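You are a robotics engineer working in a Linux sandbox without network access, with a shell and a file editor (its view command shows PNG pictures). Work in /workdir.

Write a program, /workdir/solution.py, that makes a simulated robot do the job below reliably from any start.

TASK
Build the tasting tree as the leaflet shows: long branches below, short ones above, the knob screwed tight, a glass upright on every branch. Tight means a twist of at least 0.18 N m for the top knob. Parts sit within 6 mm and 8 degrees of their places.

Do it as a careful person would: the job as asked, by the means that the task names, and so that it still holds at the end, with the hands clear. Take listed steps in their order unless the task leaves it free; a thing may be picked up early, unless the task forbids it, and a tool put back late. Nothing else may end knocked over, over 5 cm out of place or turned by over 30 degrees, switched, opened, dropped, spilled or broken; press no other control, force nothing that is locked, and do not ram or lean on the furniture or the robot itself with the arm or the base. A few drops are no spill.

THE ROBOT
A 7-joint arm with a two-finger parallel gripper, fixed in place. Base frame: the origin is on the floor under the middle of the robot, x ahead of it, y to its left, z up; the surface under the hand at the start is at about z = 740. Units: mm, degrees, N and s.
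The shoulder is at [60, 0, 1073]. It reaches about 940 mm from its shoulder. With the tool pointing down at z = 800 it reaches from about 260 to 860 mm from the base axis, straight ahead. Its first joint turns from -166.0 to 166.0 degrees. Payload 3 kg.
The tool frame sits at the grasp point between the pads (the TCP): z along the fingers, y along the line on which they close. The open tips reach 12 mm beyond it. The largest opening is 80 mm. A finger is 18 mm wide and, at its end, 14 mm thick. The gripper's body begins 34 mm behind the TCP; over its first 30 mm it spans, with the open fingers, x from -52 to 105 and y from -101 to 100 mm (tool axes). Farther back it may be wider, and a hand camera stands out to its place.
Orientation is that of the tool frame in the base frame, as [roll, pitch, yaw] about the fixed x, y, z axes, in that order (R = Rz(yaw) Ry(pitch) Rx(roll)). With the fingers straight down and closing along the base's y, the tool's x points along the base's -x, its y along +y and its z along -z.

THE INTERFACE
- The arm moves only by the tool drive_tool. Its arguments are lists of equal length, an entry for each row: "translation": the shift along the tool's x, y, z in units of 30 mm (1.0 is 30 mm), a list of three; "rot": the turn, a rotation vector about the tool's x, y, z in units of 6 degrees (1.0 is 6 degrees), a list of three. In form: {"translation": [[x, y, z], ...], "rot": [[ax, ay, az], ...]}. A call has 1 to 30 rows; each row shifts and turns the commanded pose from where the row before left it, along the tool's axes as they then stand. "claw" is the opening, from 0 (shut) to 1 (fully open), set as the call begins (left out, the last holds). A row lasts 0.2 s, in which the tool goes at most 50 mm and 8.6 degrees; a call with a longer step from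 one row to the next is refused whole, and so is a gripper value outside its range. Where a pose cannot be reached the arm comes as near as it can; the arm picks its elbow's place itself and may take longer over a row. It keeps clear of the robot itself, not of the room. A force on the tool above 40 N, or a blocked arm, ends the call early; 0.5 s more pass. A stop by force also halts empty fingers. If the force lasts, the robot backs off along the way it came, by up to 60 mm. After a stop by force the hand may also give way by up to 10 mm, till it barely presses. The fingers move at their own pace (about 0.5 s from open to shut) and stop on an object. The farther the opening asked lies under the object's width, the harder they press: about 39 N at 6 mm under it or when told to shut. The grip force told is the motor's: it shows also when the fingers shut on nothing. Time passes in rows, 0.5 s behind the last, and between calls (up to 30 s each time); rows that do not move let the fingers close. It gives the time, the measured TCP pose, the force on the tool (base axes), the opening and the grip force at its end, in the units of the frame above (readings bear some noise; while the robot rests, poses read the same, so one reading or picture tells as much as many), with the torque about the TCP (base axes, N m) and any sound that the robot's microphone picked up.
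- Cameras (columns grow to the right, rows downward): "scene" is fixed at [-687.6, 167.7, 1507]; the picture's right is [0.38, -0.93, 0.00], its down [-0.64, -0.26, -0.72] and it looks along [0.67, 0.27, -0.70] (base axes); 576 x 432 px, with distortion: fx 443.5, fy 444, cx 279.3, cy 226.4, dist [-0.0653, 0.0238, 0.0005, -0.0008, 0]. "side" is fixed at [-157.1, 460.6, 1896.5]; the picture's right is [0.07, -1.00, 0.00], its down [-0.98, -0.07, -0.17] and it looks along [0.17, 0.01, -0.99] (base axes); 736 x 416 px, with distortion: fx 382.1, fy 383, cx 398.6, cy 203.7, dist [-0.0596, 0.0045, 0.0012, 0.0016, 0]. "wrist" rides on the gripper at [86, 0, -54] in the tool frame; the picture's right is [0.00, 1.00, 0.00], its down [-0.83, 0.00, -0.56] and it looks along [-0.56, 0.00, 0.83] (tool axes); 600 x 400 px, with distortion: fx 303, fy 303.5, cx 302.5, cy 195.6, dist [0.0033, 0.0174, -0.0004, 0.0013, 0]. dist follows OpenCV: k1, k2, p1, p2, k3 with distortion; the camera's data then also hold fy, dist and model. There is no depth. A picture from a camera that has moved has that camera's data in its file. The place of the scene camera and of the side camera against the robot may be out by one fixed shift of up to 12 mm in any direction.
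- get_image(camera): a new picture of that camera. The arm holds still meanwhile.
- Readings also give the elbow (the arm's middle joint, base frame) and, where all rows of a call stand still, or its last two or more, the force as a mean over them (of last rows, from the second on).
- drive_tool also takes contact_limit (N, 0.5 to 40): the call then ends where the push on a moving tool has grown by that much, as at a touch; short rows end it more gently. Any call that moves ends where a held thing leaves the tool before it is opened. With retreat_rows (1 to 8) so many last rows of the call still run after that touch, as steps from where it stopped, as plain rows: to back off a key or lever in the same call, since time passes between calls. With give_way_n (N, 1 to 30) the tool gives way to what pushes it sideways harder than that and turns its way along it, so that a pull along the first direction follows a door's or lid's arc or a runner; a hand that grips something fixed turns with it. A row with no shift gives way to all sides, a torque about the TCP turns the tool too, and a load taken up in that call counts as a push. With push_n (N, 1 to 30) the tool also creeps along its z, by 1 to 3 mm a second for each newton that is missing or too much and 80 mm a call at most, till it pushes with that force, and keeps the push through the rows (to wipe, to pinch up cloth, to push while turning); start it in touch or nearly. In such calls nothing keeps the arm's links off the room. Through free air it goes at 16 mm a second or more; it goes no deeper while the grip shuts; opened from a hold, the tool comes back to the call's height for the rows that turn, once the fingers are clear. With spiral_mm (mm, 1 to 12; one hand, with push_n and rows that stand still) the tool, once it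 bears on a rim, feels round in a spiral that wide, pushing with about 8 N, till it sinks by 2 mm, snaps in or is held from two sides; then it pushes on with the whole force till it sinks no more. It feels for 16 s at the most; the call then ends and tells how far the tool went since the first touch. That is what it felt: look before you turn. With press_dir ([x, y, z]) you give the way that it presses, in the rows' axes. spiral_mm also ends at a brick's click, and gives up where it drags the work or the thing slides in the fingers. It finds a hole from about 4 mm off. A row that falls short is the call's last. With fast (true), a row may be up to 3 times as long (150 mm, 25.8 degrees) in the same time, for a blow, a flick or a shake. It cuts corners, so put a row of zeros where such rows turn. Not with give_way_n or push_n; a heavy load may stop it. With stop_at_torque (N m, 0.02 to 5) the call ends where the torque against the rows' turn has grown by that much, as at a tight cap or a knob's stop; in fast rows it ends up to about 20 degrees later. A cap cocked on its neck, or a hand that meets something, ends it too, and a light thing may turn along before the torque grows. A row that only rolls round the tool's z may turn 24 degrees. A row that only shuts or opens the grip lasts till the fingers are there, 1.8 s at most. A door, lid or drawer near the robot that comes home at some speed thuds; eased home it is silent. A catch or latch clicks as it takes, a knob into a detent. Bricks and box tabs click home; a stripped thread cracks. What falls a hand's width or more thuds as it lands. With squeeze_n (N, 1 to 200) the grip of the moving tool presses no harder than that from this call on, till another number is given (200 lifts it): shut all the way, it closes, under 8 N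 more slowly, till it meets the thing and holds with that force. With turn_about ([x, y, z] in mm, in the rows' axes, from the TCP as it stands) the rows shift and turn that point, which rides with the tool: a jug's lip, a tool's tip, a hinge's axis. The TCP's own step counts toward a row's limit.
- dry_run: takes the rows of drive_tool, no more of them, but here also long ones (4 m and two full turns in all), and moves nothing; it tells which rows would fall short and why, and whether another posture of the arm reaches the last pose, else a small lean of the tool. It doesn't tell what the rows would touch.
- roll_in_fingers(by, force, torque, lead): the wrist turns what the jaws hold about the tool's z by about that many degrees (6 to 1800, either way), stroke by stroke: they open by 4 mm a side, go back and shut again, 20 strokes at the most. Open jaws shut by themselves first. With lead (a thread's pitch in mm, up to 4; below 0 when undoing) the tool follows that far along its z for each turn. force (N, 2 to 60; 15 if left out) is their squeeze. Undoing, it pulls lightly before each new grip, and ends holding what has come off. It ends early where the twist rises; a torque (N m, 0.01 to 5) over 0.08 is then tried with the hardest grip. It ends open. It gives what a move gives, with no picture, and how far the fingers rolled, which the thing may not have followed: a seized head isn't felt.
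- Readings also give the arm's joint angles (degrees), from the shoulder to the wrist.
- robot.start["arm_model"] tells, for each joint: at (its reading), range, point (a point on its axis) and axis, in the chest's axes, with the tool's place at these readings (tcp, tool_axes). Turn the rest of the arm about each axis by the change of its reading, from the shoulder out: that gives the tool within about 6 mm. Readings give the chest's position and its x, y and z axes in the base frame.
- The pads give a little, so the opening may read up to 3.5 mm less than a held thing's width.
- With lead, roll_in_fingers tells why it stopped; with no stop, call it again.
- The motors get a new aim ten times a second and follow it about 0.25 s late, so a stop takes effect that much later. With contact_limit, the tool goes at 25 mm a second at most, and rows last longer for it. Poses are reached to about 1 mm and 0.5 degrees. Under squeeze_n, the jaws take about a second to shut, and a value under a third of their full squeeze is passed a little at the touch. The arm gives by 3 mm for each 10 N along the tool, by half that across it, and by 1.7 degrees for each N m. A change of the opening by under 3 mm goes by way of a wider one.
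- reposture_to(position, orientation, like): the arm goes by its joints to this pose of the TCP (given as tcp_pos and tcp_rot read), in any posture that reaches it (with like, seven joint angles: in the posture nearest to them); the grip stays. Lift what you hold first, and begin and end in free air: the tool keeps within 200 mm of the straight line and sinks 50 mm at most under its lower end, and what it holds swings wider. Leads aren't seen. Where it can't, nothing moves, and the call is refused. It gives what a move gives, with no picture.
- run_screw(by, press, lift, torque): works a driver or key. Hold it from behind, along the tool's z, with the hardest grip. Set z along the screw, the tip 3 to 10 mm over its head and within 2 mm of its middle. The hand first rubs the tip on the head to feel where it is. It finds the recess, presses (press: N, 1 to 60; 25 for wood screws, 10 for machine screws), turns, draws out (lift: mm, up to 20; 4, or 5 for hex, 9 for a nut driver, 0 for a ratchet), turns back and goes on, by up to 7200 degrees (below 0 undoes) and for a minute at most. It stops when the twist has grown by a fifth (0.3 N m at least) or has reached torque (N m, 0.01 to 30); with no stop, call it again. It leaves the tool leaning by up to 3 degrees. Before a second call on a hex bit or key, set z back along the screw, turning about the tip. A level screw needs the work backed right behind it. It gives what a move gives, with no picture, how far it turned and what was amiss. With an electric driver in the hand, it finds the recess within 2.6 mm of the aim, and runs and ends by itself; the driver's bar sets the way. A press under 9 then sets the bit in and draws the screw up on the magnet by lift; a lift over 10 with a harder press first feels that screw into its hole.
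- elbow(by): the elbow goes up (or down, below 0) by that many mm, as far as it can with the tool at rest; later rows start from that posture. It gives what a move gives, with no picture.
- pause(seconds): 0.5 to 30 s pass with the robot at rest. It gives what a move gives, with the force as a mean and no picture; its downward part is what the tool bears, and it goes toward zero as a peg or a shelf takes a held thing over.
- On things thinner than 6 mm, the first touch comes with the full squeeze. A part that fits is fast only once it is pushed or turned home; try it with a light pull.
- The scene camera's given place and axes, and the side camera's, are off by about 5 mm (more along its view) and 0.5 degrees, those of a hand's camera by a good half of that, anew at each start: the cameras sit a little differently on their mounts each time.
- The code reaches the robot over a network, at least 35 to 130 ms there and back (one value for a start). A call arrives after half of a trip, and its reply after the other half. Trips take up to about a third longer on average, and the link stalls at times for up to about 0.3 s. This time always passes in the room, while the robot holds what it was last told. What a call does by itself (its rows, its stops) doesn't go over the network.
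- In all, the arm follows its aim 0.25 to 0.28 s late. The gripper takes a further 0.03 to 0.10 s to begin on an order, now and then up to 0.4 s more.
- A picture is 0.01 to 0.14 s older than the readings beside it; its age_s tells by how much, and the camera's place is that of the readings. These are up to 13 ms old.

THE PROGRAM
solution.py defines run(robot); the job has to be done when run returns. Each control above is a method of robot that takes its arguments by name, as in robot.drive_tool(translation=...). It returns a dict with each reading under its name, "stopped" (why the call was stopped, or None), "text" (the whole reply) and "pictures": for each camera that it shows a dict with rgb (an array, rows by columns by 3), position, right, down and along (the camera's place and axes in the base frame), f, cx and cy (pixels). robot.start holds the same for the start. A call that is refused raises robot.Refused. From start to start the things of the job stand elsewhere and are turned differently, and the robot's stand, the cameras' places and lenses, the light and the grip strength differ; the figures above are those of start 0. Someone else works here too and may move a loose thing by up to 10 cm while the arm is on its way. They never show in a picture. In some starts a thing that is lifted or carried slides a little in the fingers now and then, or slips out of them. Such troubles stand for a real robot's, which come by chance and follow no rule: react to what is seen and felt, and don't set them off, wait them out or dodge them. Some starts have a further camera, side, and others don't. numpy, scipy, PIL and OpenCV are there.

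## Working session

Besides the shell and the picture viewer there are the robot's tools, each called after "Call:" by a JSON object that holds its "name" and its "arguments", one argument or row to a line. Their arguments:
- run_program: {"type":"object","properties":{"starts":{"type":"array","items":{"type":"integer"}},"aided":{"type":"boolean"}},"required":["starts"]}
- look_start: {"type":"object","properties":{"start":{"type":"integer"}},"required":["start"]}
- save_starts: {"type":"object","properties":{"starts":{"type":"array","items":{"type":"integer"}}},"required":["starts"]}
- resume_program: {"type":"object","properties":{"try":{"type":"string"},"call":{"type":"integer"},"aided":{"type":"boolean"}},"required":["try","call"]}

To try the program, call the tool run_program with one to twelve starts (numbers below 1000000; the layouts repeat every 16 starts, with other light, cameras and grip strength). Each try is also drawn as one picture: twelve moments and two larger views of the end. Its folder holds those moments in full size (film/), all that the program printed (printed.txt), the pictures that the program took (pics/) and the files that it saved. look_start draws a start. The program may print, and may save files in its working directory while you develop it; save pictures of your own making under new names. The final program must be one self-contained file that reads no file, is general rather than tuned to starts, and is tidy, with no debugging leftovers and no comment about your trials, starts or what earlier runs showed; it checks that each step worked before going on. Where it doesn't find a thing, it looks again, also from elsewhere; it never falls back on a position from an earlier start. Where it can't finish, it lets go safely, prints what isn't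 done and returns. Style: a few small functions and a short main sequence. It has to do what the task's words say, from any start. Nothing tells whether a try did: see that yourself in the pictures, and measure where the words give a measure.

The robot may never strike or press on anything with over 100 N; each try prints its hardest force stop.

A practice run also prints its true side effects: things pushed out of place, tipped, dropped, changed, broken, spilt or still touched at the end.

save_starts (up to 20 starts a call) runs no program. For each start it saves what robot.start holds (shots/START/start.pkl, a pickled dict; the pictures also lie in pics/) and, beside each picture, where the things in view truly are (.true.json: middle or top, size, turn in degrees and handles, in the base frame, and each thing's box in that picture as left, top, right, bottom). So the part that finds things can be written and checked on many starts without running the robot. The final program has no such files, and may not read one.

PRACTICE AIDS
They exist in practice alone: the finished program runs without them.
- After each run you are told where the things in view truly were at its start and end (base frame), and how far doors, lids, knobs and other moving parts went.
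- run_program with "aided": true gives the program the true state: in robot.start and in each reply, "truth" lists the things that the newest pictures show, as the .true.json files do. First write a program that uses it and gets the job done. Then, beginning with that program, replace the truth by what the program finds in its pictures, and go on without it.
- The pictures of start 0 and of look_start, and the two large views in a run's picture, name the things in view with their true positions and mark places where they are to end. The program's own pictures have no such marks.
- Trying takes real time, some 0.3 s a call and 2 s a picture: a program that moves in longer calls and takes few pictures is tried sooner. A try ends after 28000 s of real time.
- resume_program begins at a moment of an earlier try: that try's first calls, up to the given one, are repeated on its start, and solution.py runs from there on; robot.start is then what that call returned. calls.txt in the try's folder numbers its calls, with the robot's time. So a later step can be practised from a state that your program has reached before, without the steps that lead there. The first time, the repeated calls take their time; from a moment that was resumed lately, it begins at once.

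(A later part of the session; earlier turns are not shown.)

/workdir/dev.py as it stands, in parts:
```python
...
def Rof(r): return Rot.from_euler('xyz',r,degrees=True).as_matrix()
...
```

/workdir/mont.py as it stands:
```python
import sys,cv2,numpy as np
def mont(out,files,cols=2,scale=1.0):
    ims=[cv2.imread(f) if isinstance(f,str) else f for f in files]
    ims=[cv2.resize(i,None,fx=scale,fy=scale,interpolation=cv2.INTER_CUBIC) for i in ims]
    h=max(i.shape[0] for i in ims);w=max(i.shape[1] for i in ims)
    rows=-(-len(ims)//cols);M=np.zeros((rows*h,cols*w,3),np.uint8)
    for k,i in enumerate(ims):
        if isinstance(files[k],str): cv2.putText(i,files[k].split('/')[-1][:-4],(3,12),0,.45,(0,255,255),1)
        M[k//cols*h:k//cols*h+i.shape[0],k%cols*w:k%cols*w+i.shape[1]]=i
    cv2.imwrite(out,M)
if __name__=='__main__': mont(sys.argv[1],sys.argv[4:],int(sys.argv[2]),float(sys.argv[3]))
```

View /workdir/v/a.png

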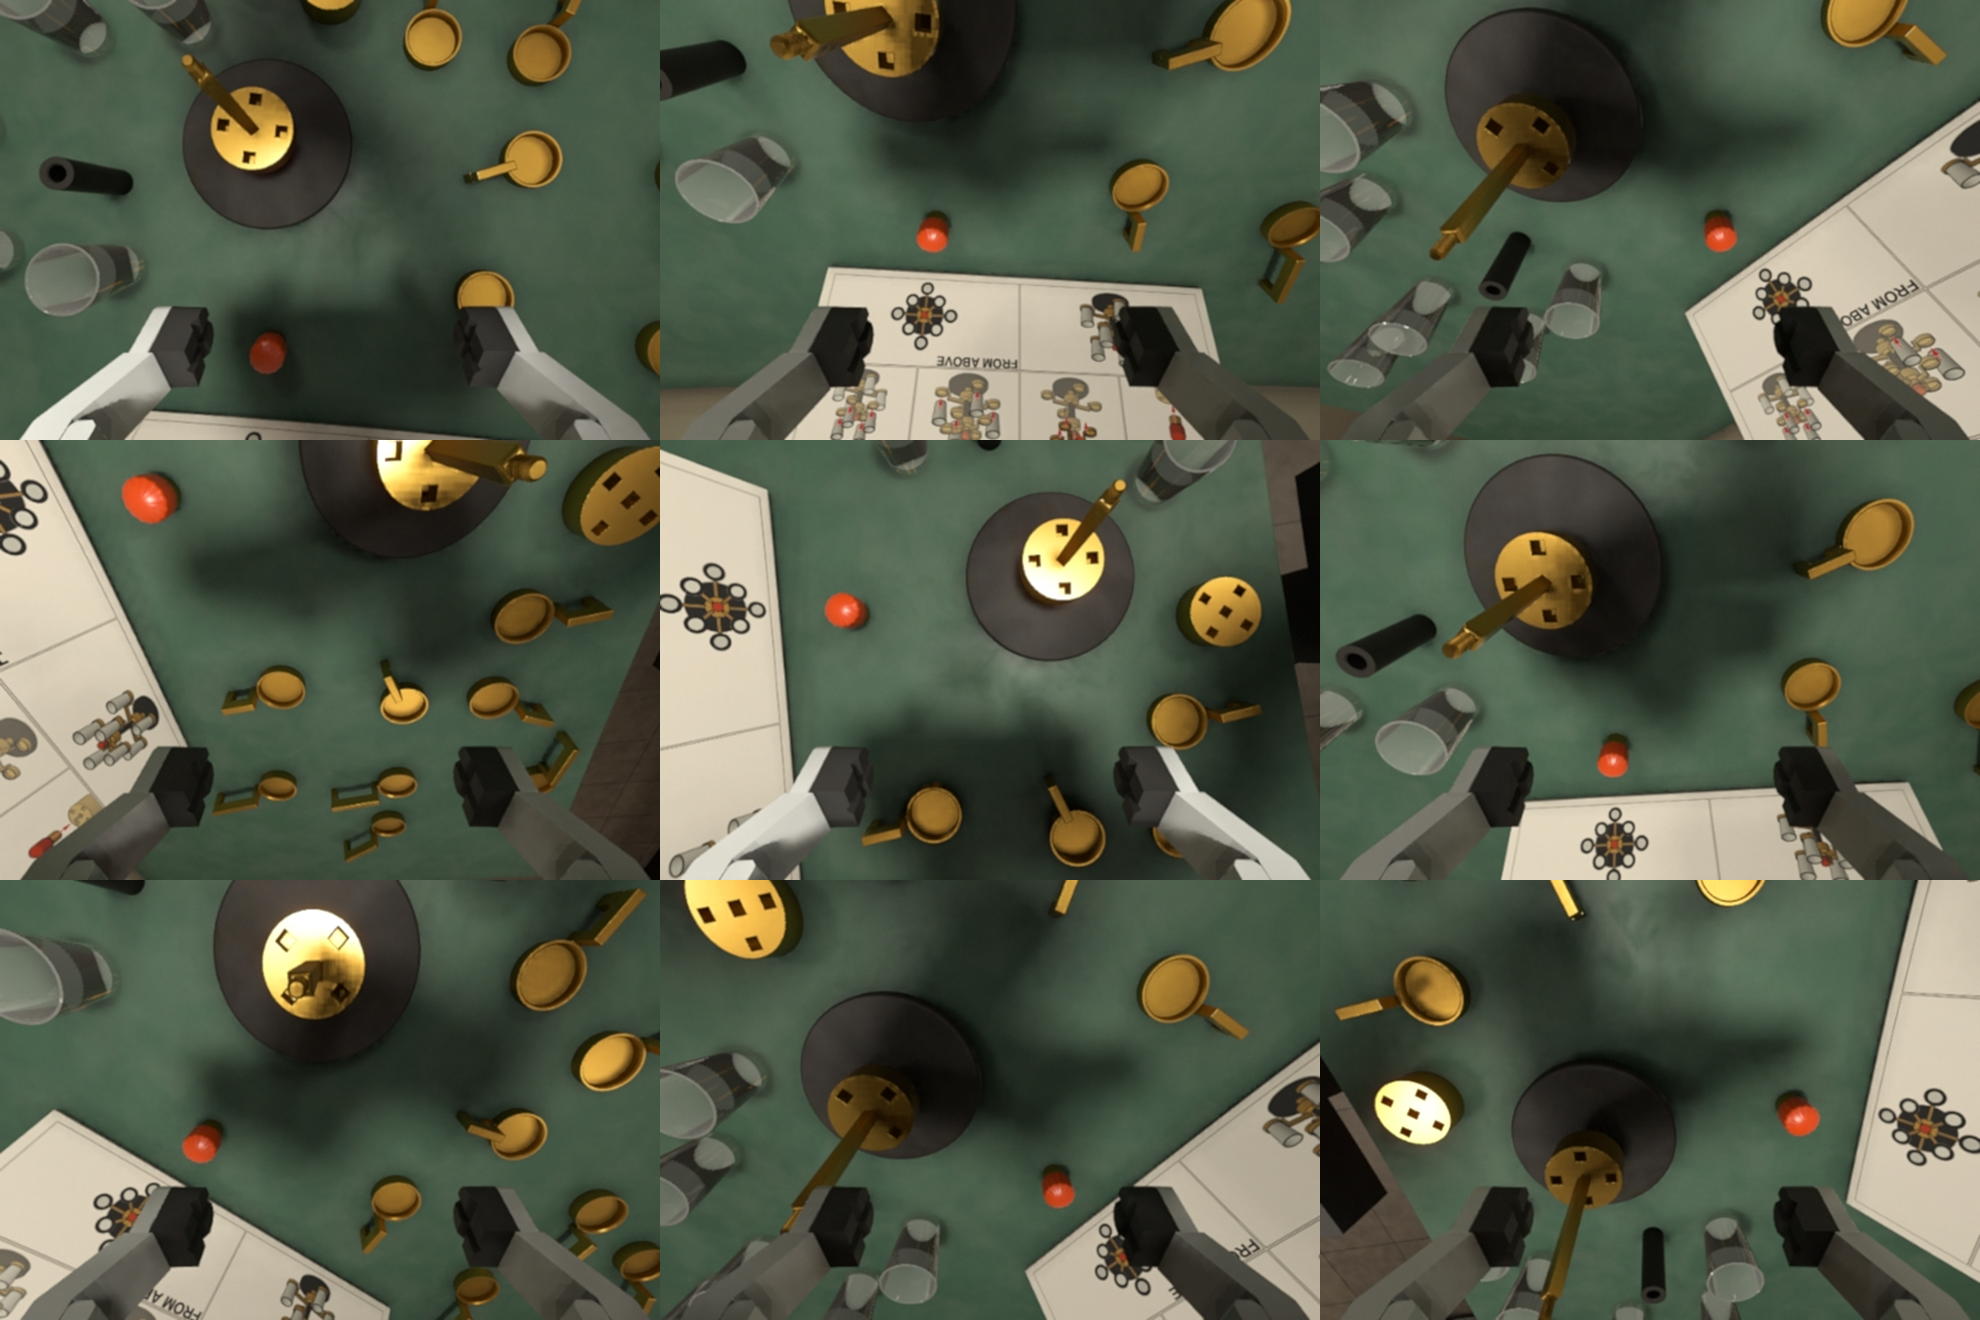

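View /workdir/v/b.png

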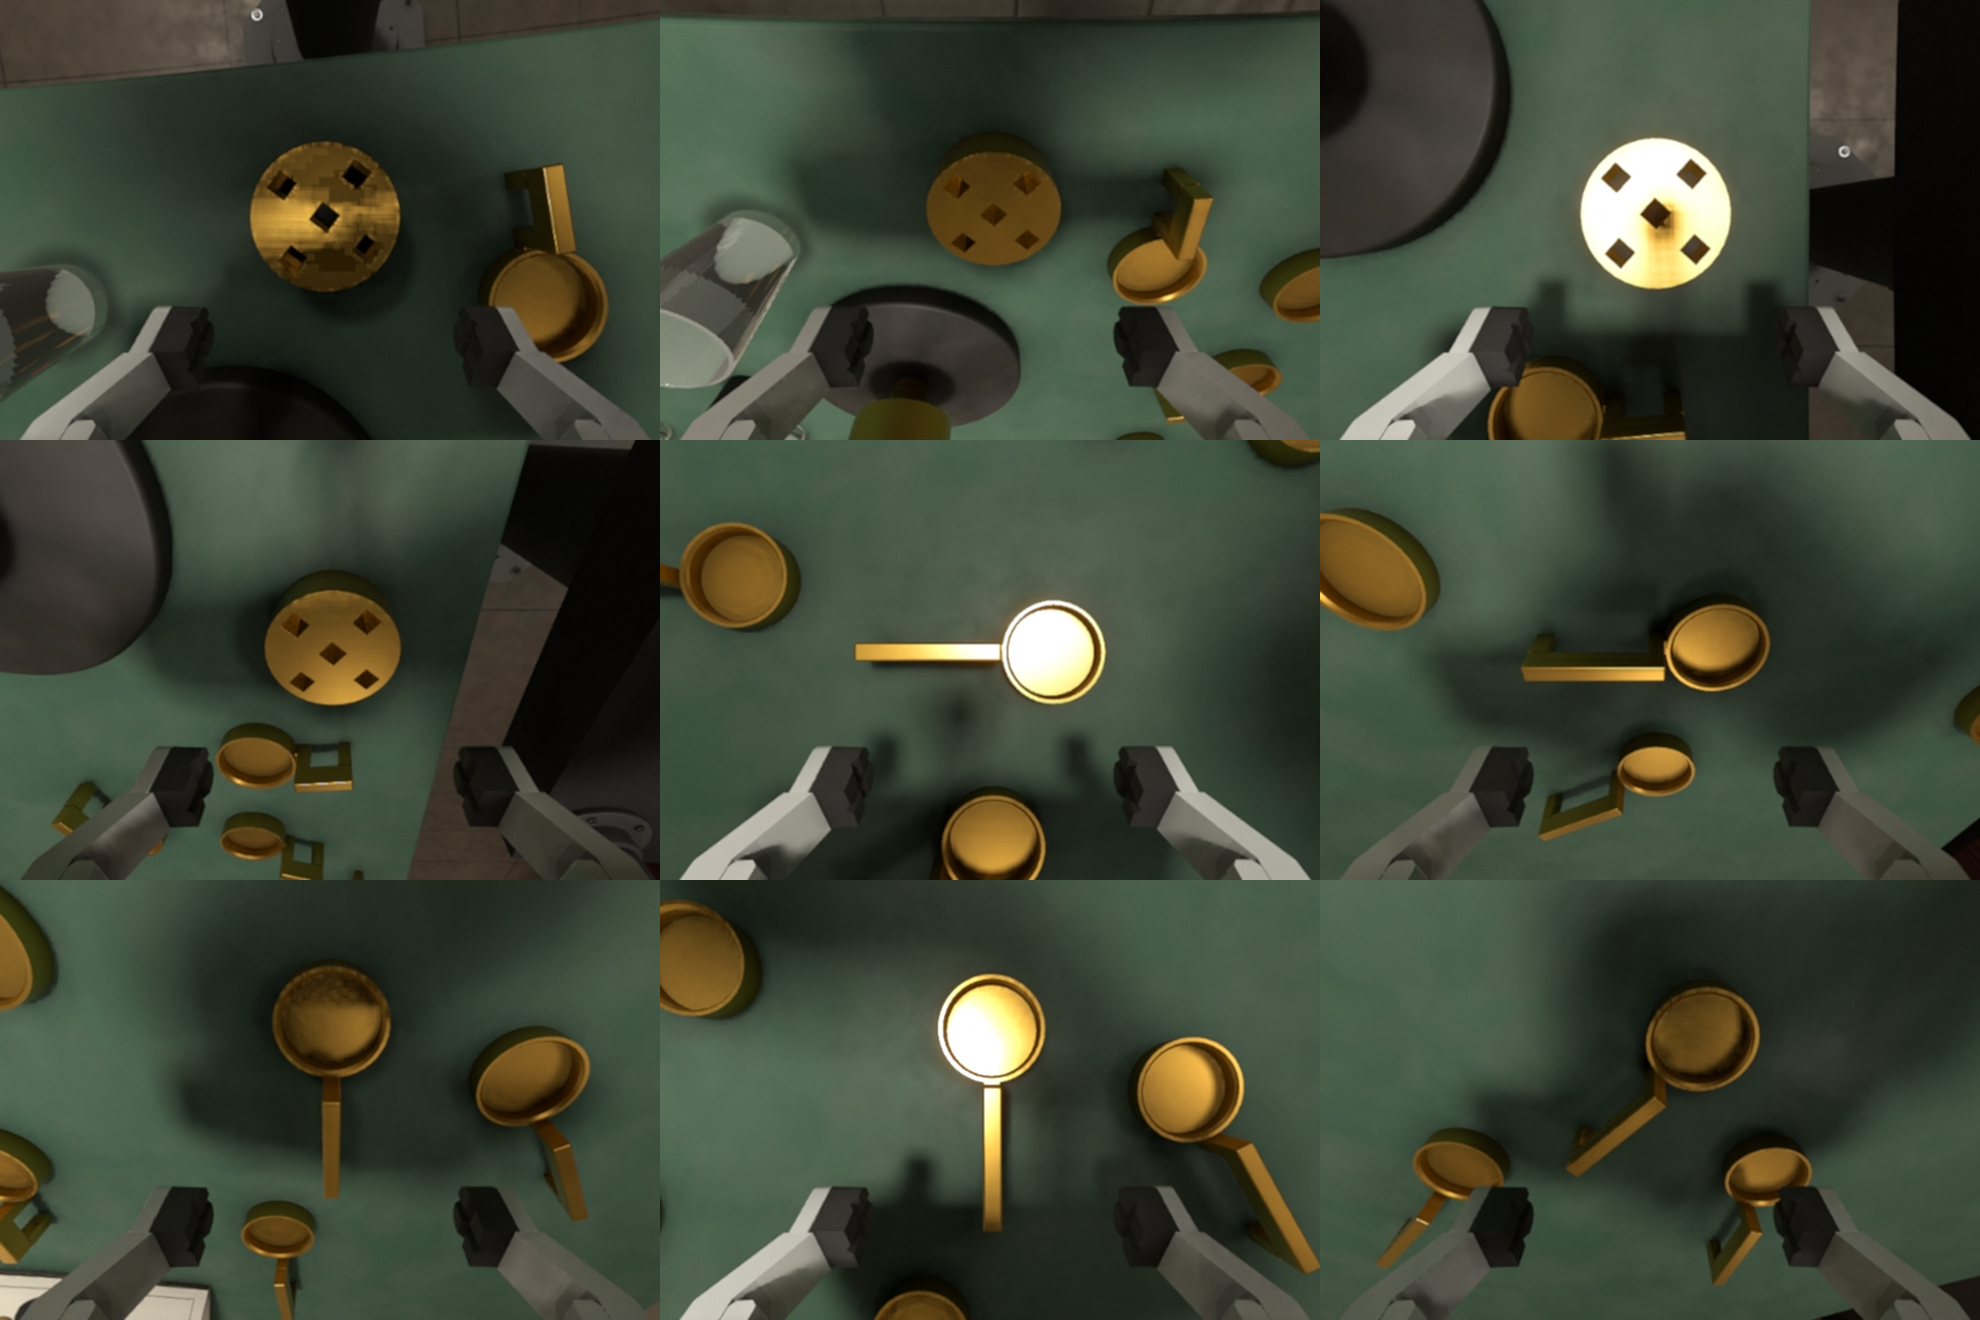

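View /workdir/v/c.png

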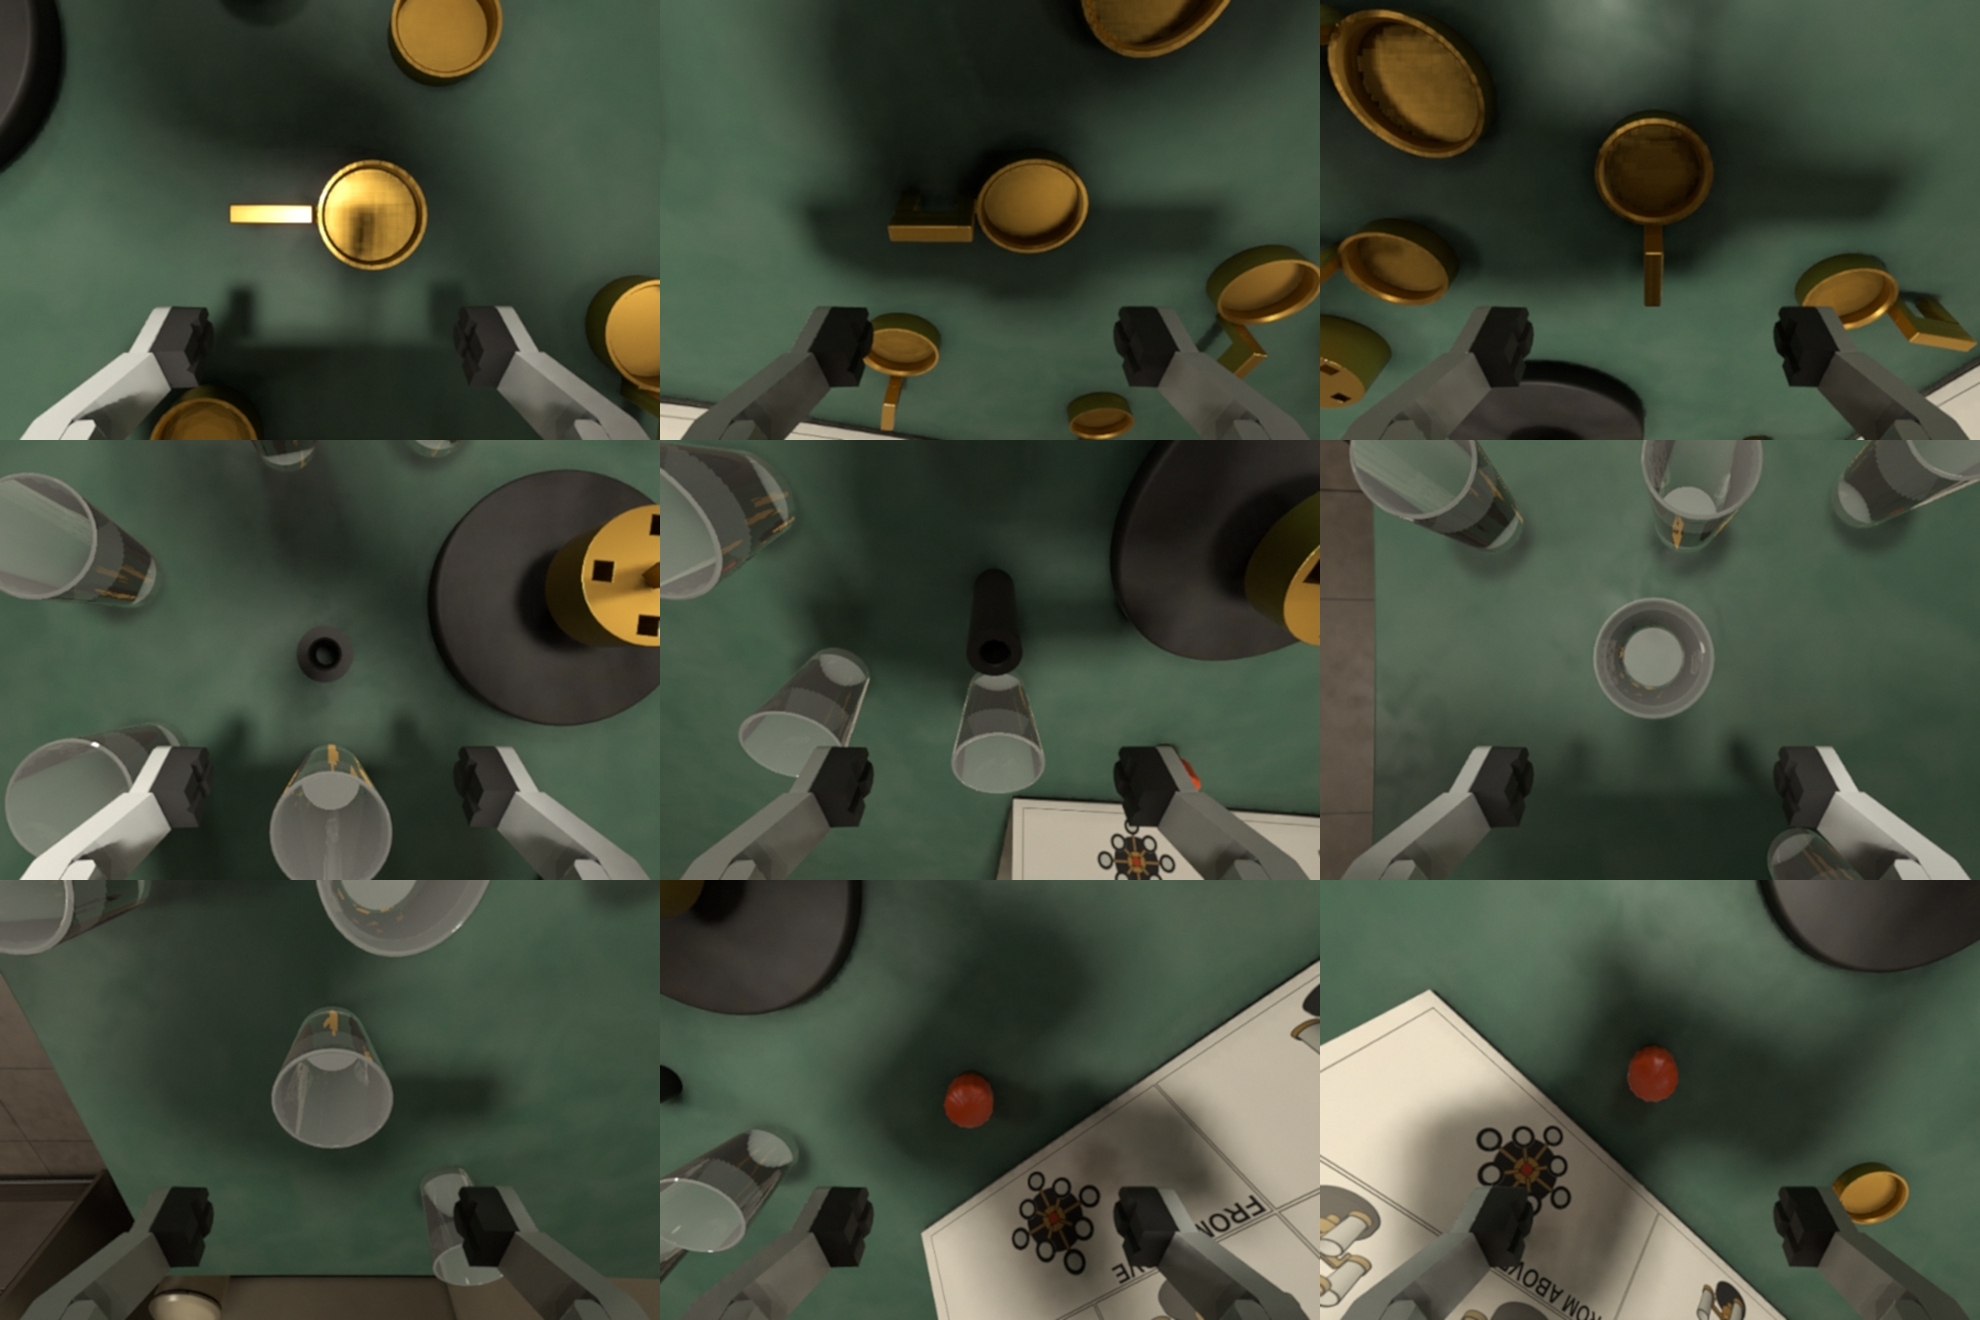

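```bash
cd /workdir; python3 -c "
import pickle,cv2,numpy as np
from mont import mont
S=pickle.load(open('runs/003_start0/shots.pkl','rb'))
def cr(i,x,y,w=130,h=110,g=0.6):
    a=S[i]['rgb'][max(0,y-h//2):y+h//2,max(0,x-w//2):x+w//2,::-1]
    return (255*(a/255.)**g).astype(np.uint8)
mont('v/a.png',[cr(1,150,55),cr(2,140,190),cr(3,470,55),cr(5,140,160),cr(5,203,128),cr(6,285,75),cr(16,215,200),cr(16,320,195),cr(14,260,290),cr(21,250,200),cr(5,266,285),cr(12,385,195)],4,3.8)
"
```

```text
(no output)
```

View /workdir/v/a.png

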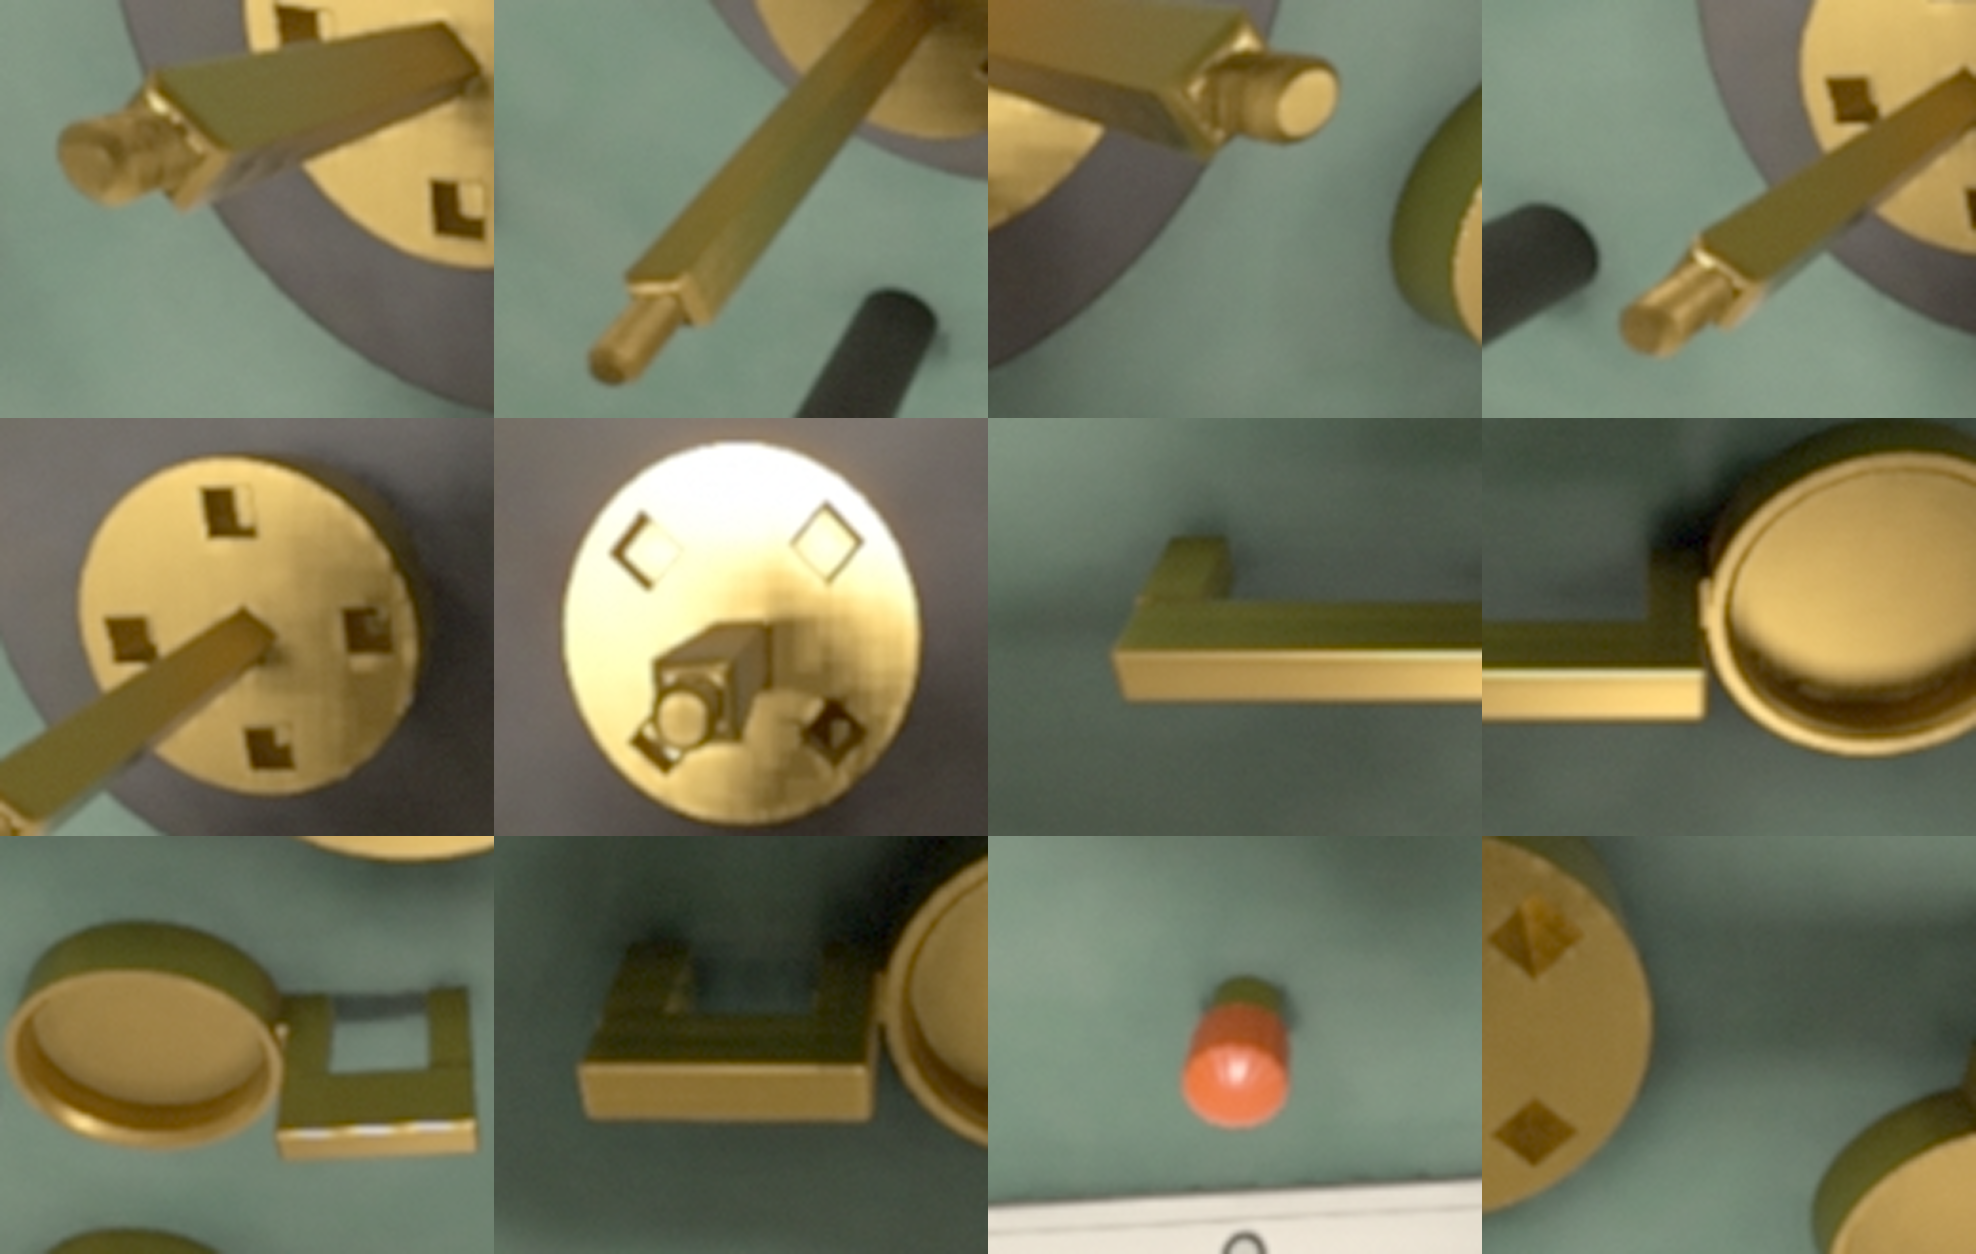

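```bash
cd /workdir; python3 -c "
import pickle,cv2,numpy as np
from mont import mont
from dev import *
ims=[]
for s in range(16):
    d=pickle.load(open(f'shots/{s}/start.pkl','rb'));c=d['pictures']['wrist']
    R=Rof(d['tcp_rot']);print(s,R.T@(c['position']-d['tcp_pos']),(R.T@c['along']).round(4),c['f'],c['fy'],c['cx'],c['cy'],c['dist'].tolist())
    a=c['rgb'][265:365,:,::-1];a=np.hstack([a[:,120:210],a[:,395:485]]);a=(255*(a/255.)**.6).astype(np.uint8)
    a=cv2.resize(a,None,fx=2.5,fy=2.5,interpolation=cv2.INTER_CUBIC)
    for x in (170,280): a[::3,x]=(0,0,255)
    a[35,::3]=(0,0,255);a[215,::3]=(0,0,255)
    ims.append(a)
mont('v/a.png',ims,4,1)
mont('v/b.png',[f'shots/{s}/pics/000_scene.png' for s in range(8,16)]+['shots/11/pics/000_side.png'],3,1)
"
```

```text
0 [ 85.7  -0.9 -54.9] [-0.56 -0.    0.83] 303.0 303.5 302.5 195.6 [0.0033, 0.0174, -0.0004, 0.0013, 0.0]
1 [ 86.9   0.9 -54.9] [-0.56  0.    0.83] 303.0 303.5 302.5 195.6 [0.0033, 0.0174, -0.0004, 0.0013, 0.0]
2 [ 86.3   1.2 -54.7] [-0.56  0.    0.83] 303.0 303.5 302.5 195.6 [0.0033, 0.0174, -0.0004, 0.0013, 0.0]
3 [ 87.4   0.7 -55.3] [-0.56  0.    0.83] 303.0 303.5 302.5 195.6 [0.0033, 0.0174, -0.0004, 0.0013, 0.0]
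4 [ 87.2   -0.05 -54.6 ] [-0.56 -0.    0.83] 303.0 303.5 302.5 195.6 [0.0033, 0.0174, -0.0004, 0.0013, 0.0]
5 [ 86.7   1.2 -54.9] [-0.56  0.    0.83] 303.0 303.5 302.5 195.6 [0.0033, 0.0174, -0.0004, 0.0013, 0.0]
6 [ 85.2  -0.6 -55.1] [-0.56 -0.    0.83] 303.0 303.5 302.5 195.6 [0.0033, 0.0174, -0.0004, 0.0013, 0.0]
7 [ 85.3   0.3 -55.1] [-0.56 -0.    0.83] 303.0 303.5 302.5 195.6 [0.0033, 0.0174, -0.0004, 0.0013, 0.0]
8 [ 85.2  -0.1 -54.8] [-0.56  0.    0.83] 303.0 303.5 302.5 195.6 [0.0033, 0.0174, -0.0004, 0.0013, 0.0]
9 [ 87.1  -0.7 -54.9] [-0.56  0.    0.83] 303.0 303.5 302.5 195.6 [0.0033, 0.0174, -0.0004, 0.0013, 0.0]
10 [ 86.7   1.1 -55.1] [-0.56 -0.    0.83] 303.0 303.5 302.5 195.6 [0.0033, 0.0174, -0.0004, 0.0013, 0.0]
11 [ 85.1   0.6 -54.9] [-0.56  0.    0.83] 303.0 303.5 302.5 195.6 [0.0033, 0.0174, -0.0004, 0.0013, 0.0]
12 [ 85.    0.2 -54.8] [-0.56 -0.    0.83] 303.0 303.5 302.5 195.6 [0.0033, 0.0174, -0.0004, 0.0013, 0.0]
13 [ 86.9  -0.6 -54.9] [-0.56 -0.    0.83] 303.0 303.5 302.5 195.6 [0.0033, 0.0174, -0.0004, 0.0013, 0.0]
14 [ 86.7   0.8 -54.9] [-0.56  0.    0.83] 303.0 303.5 302.5 195.6 [0.0033, 0.0174, -0.0004, 0.0013, 0.0]
15 [ 86.3  -1.1 -54.7] [-0.56 -0.    0.83] 303.0 303.5 302.5 195.6 [0.0033, 0.0174, -0.0004, 0.0013, 0.0]
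```

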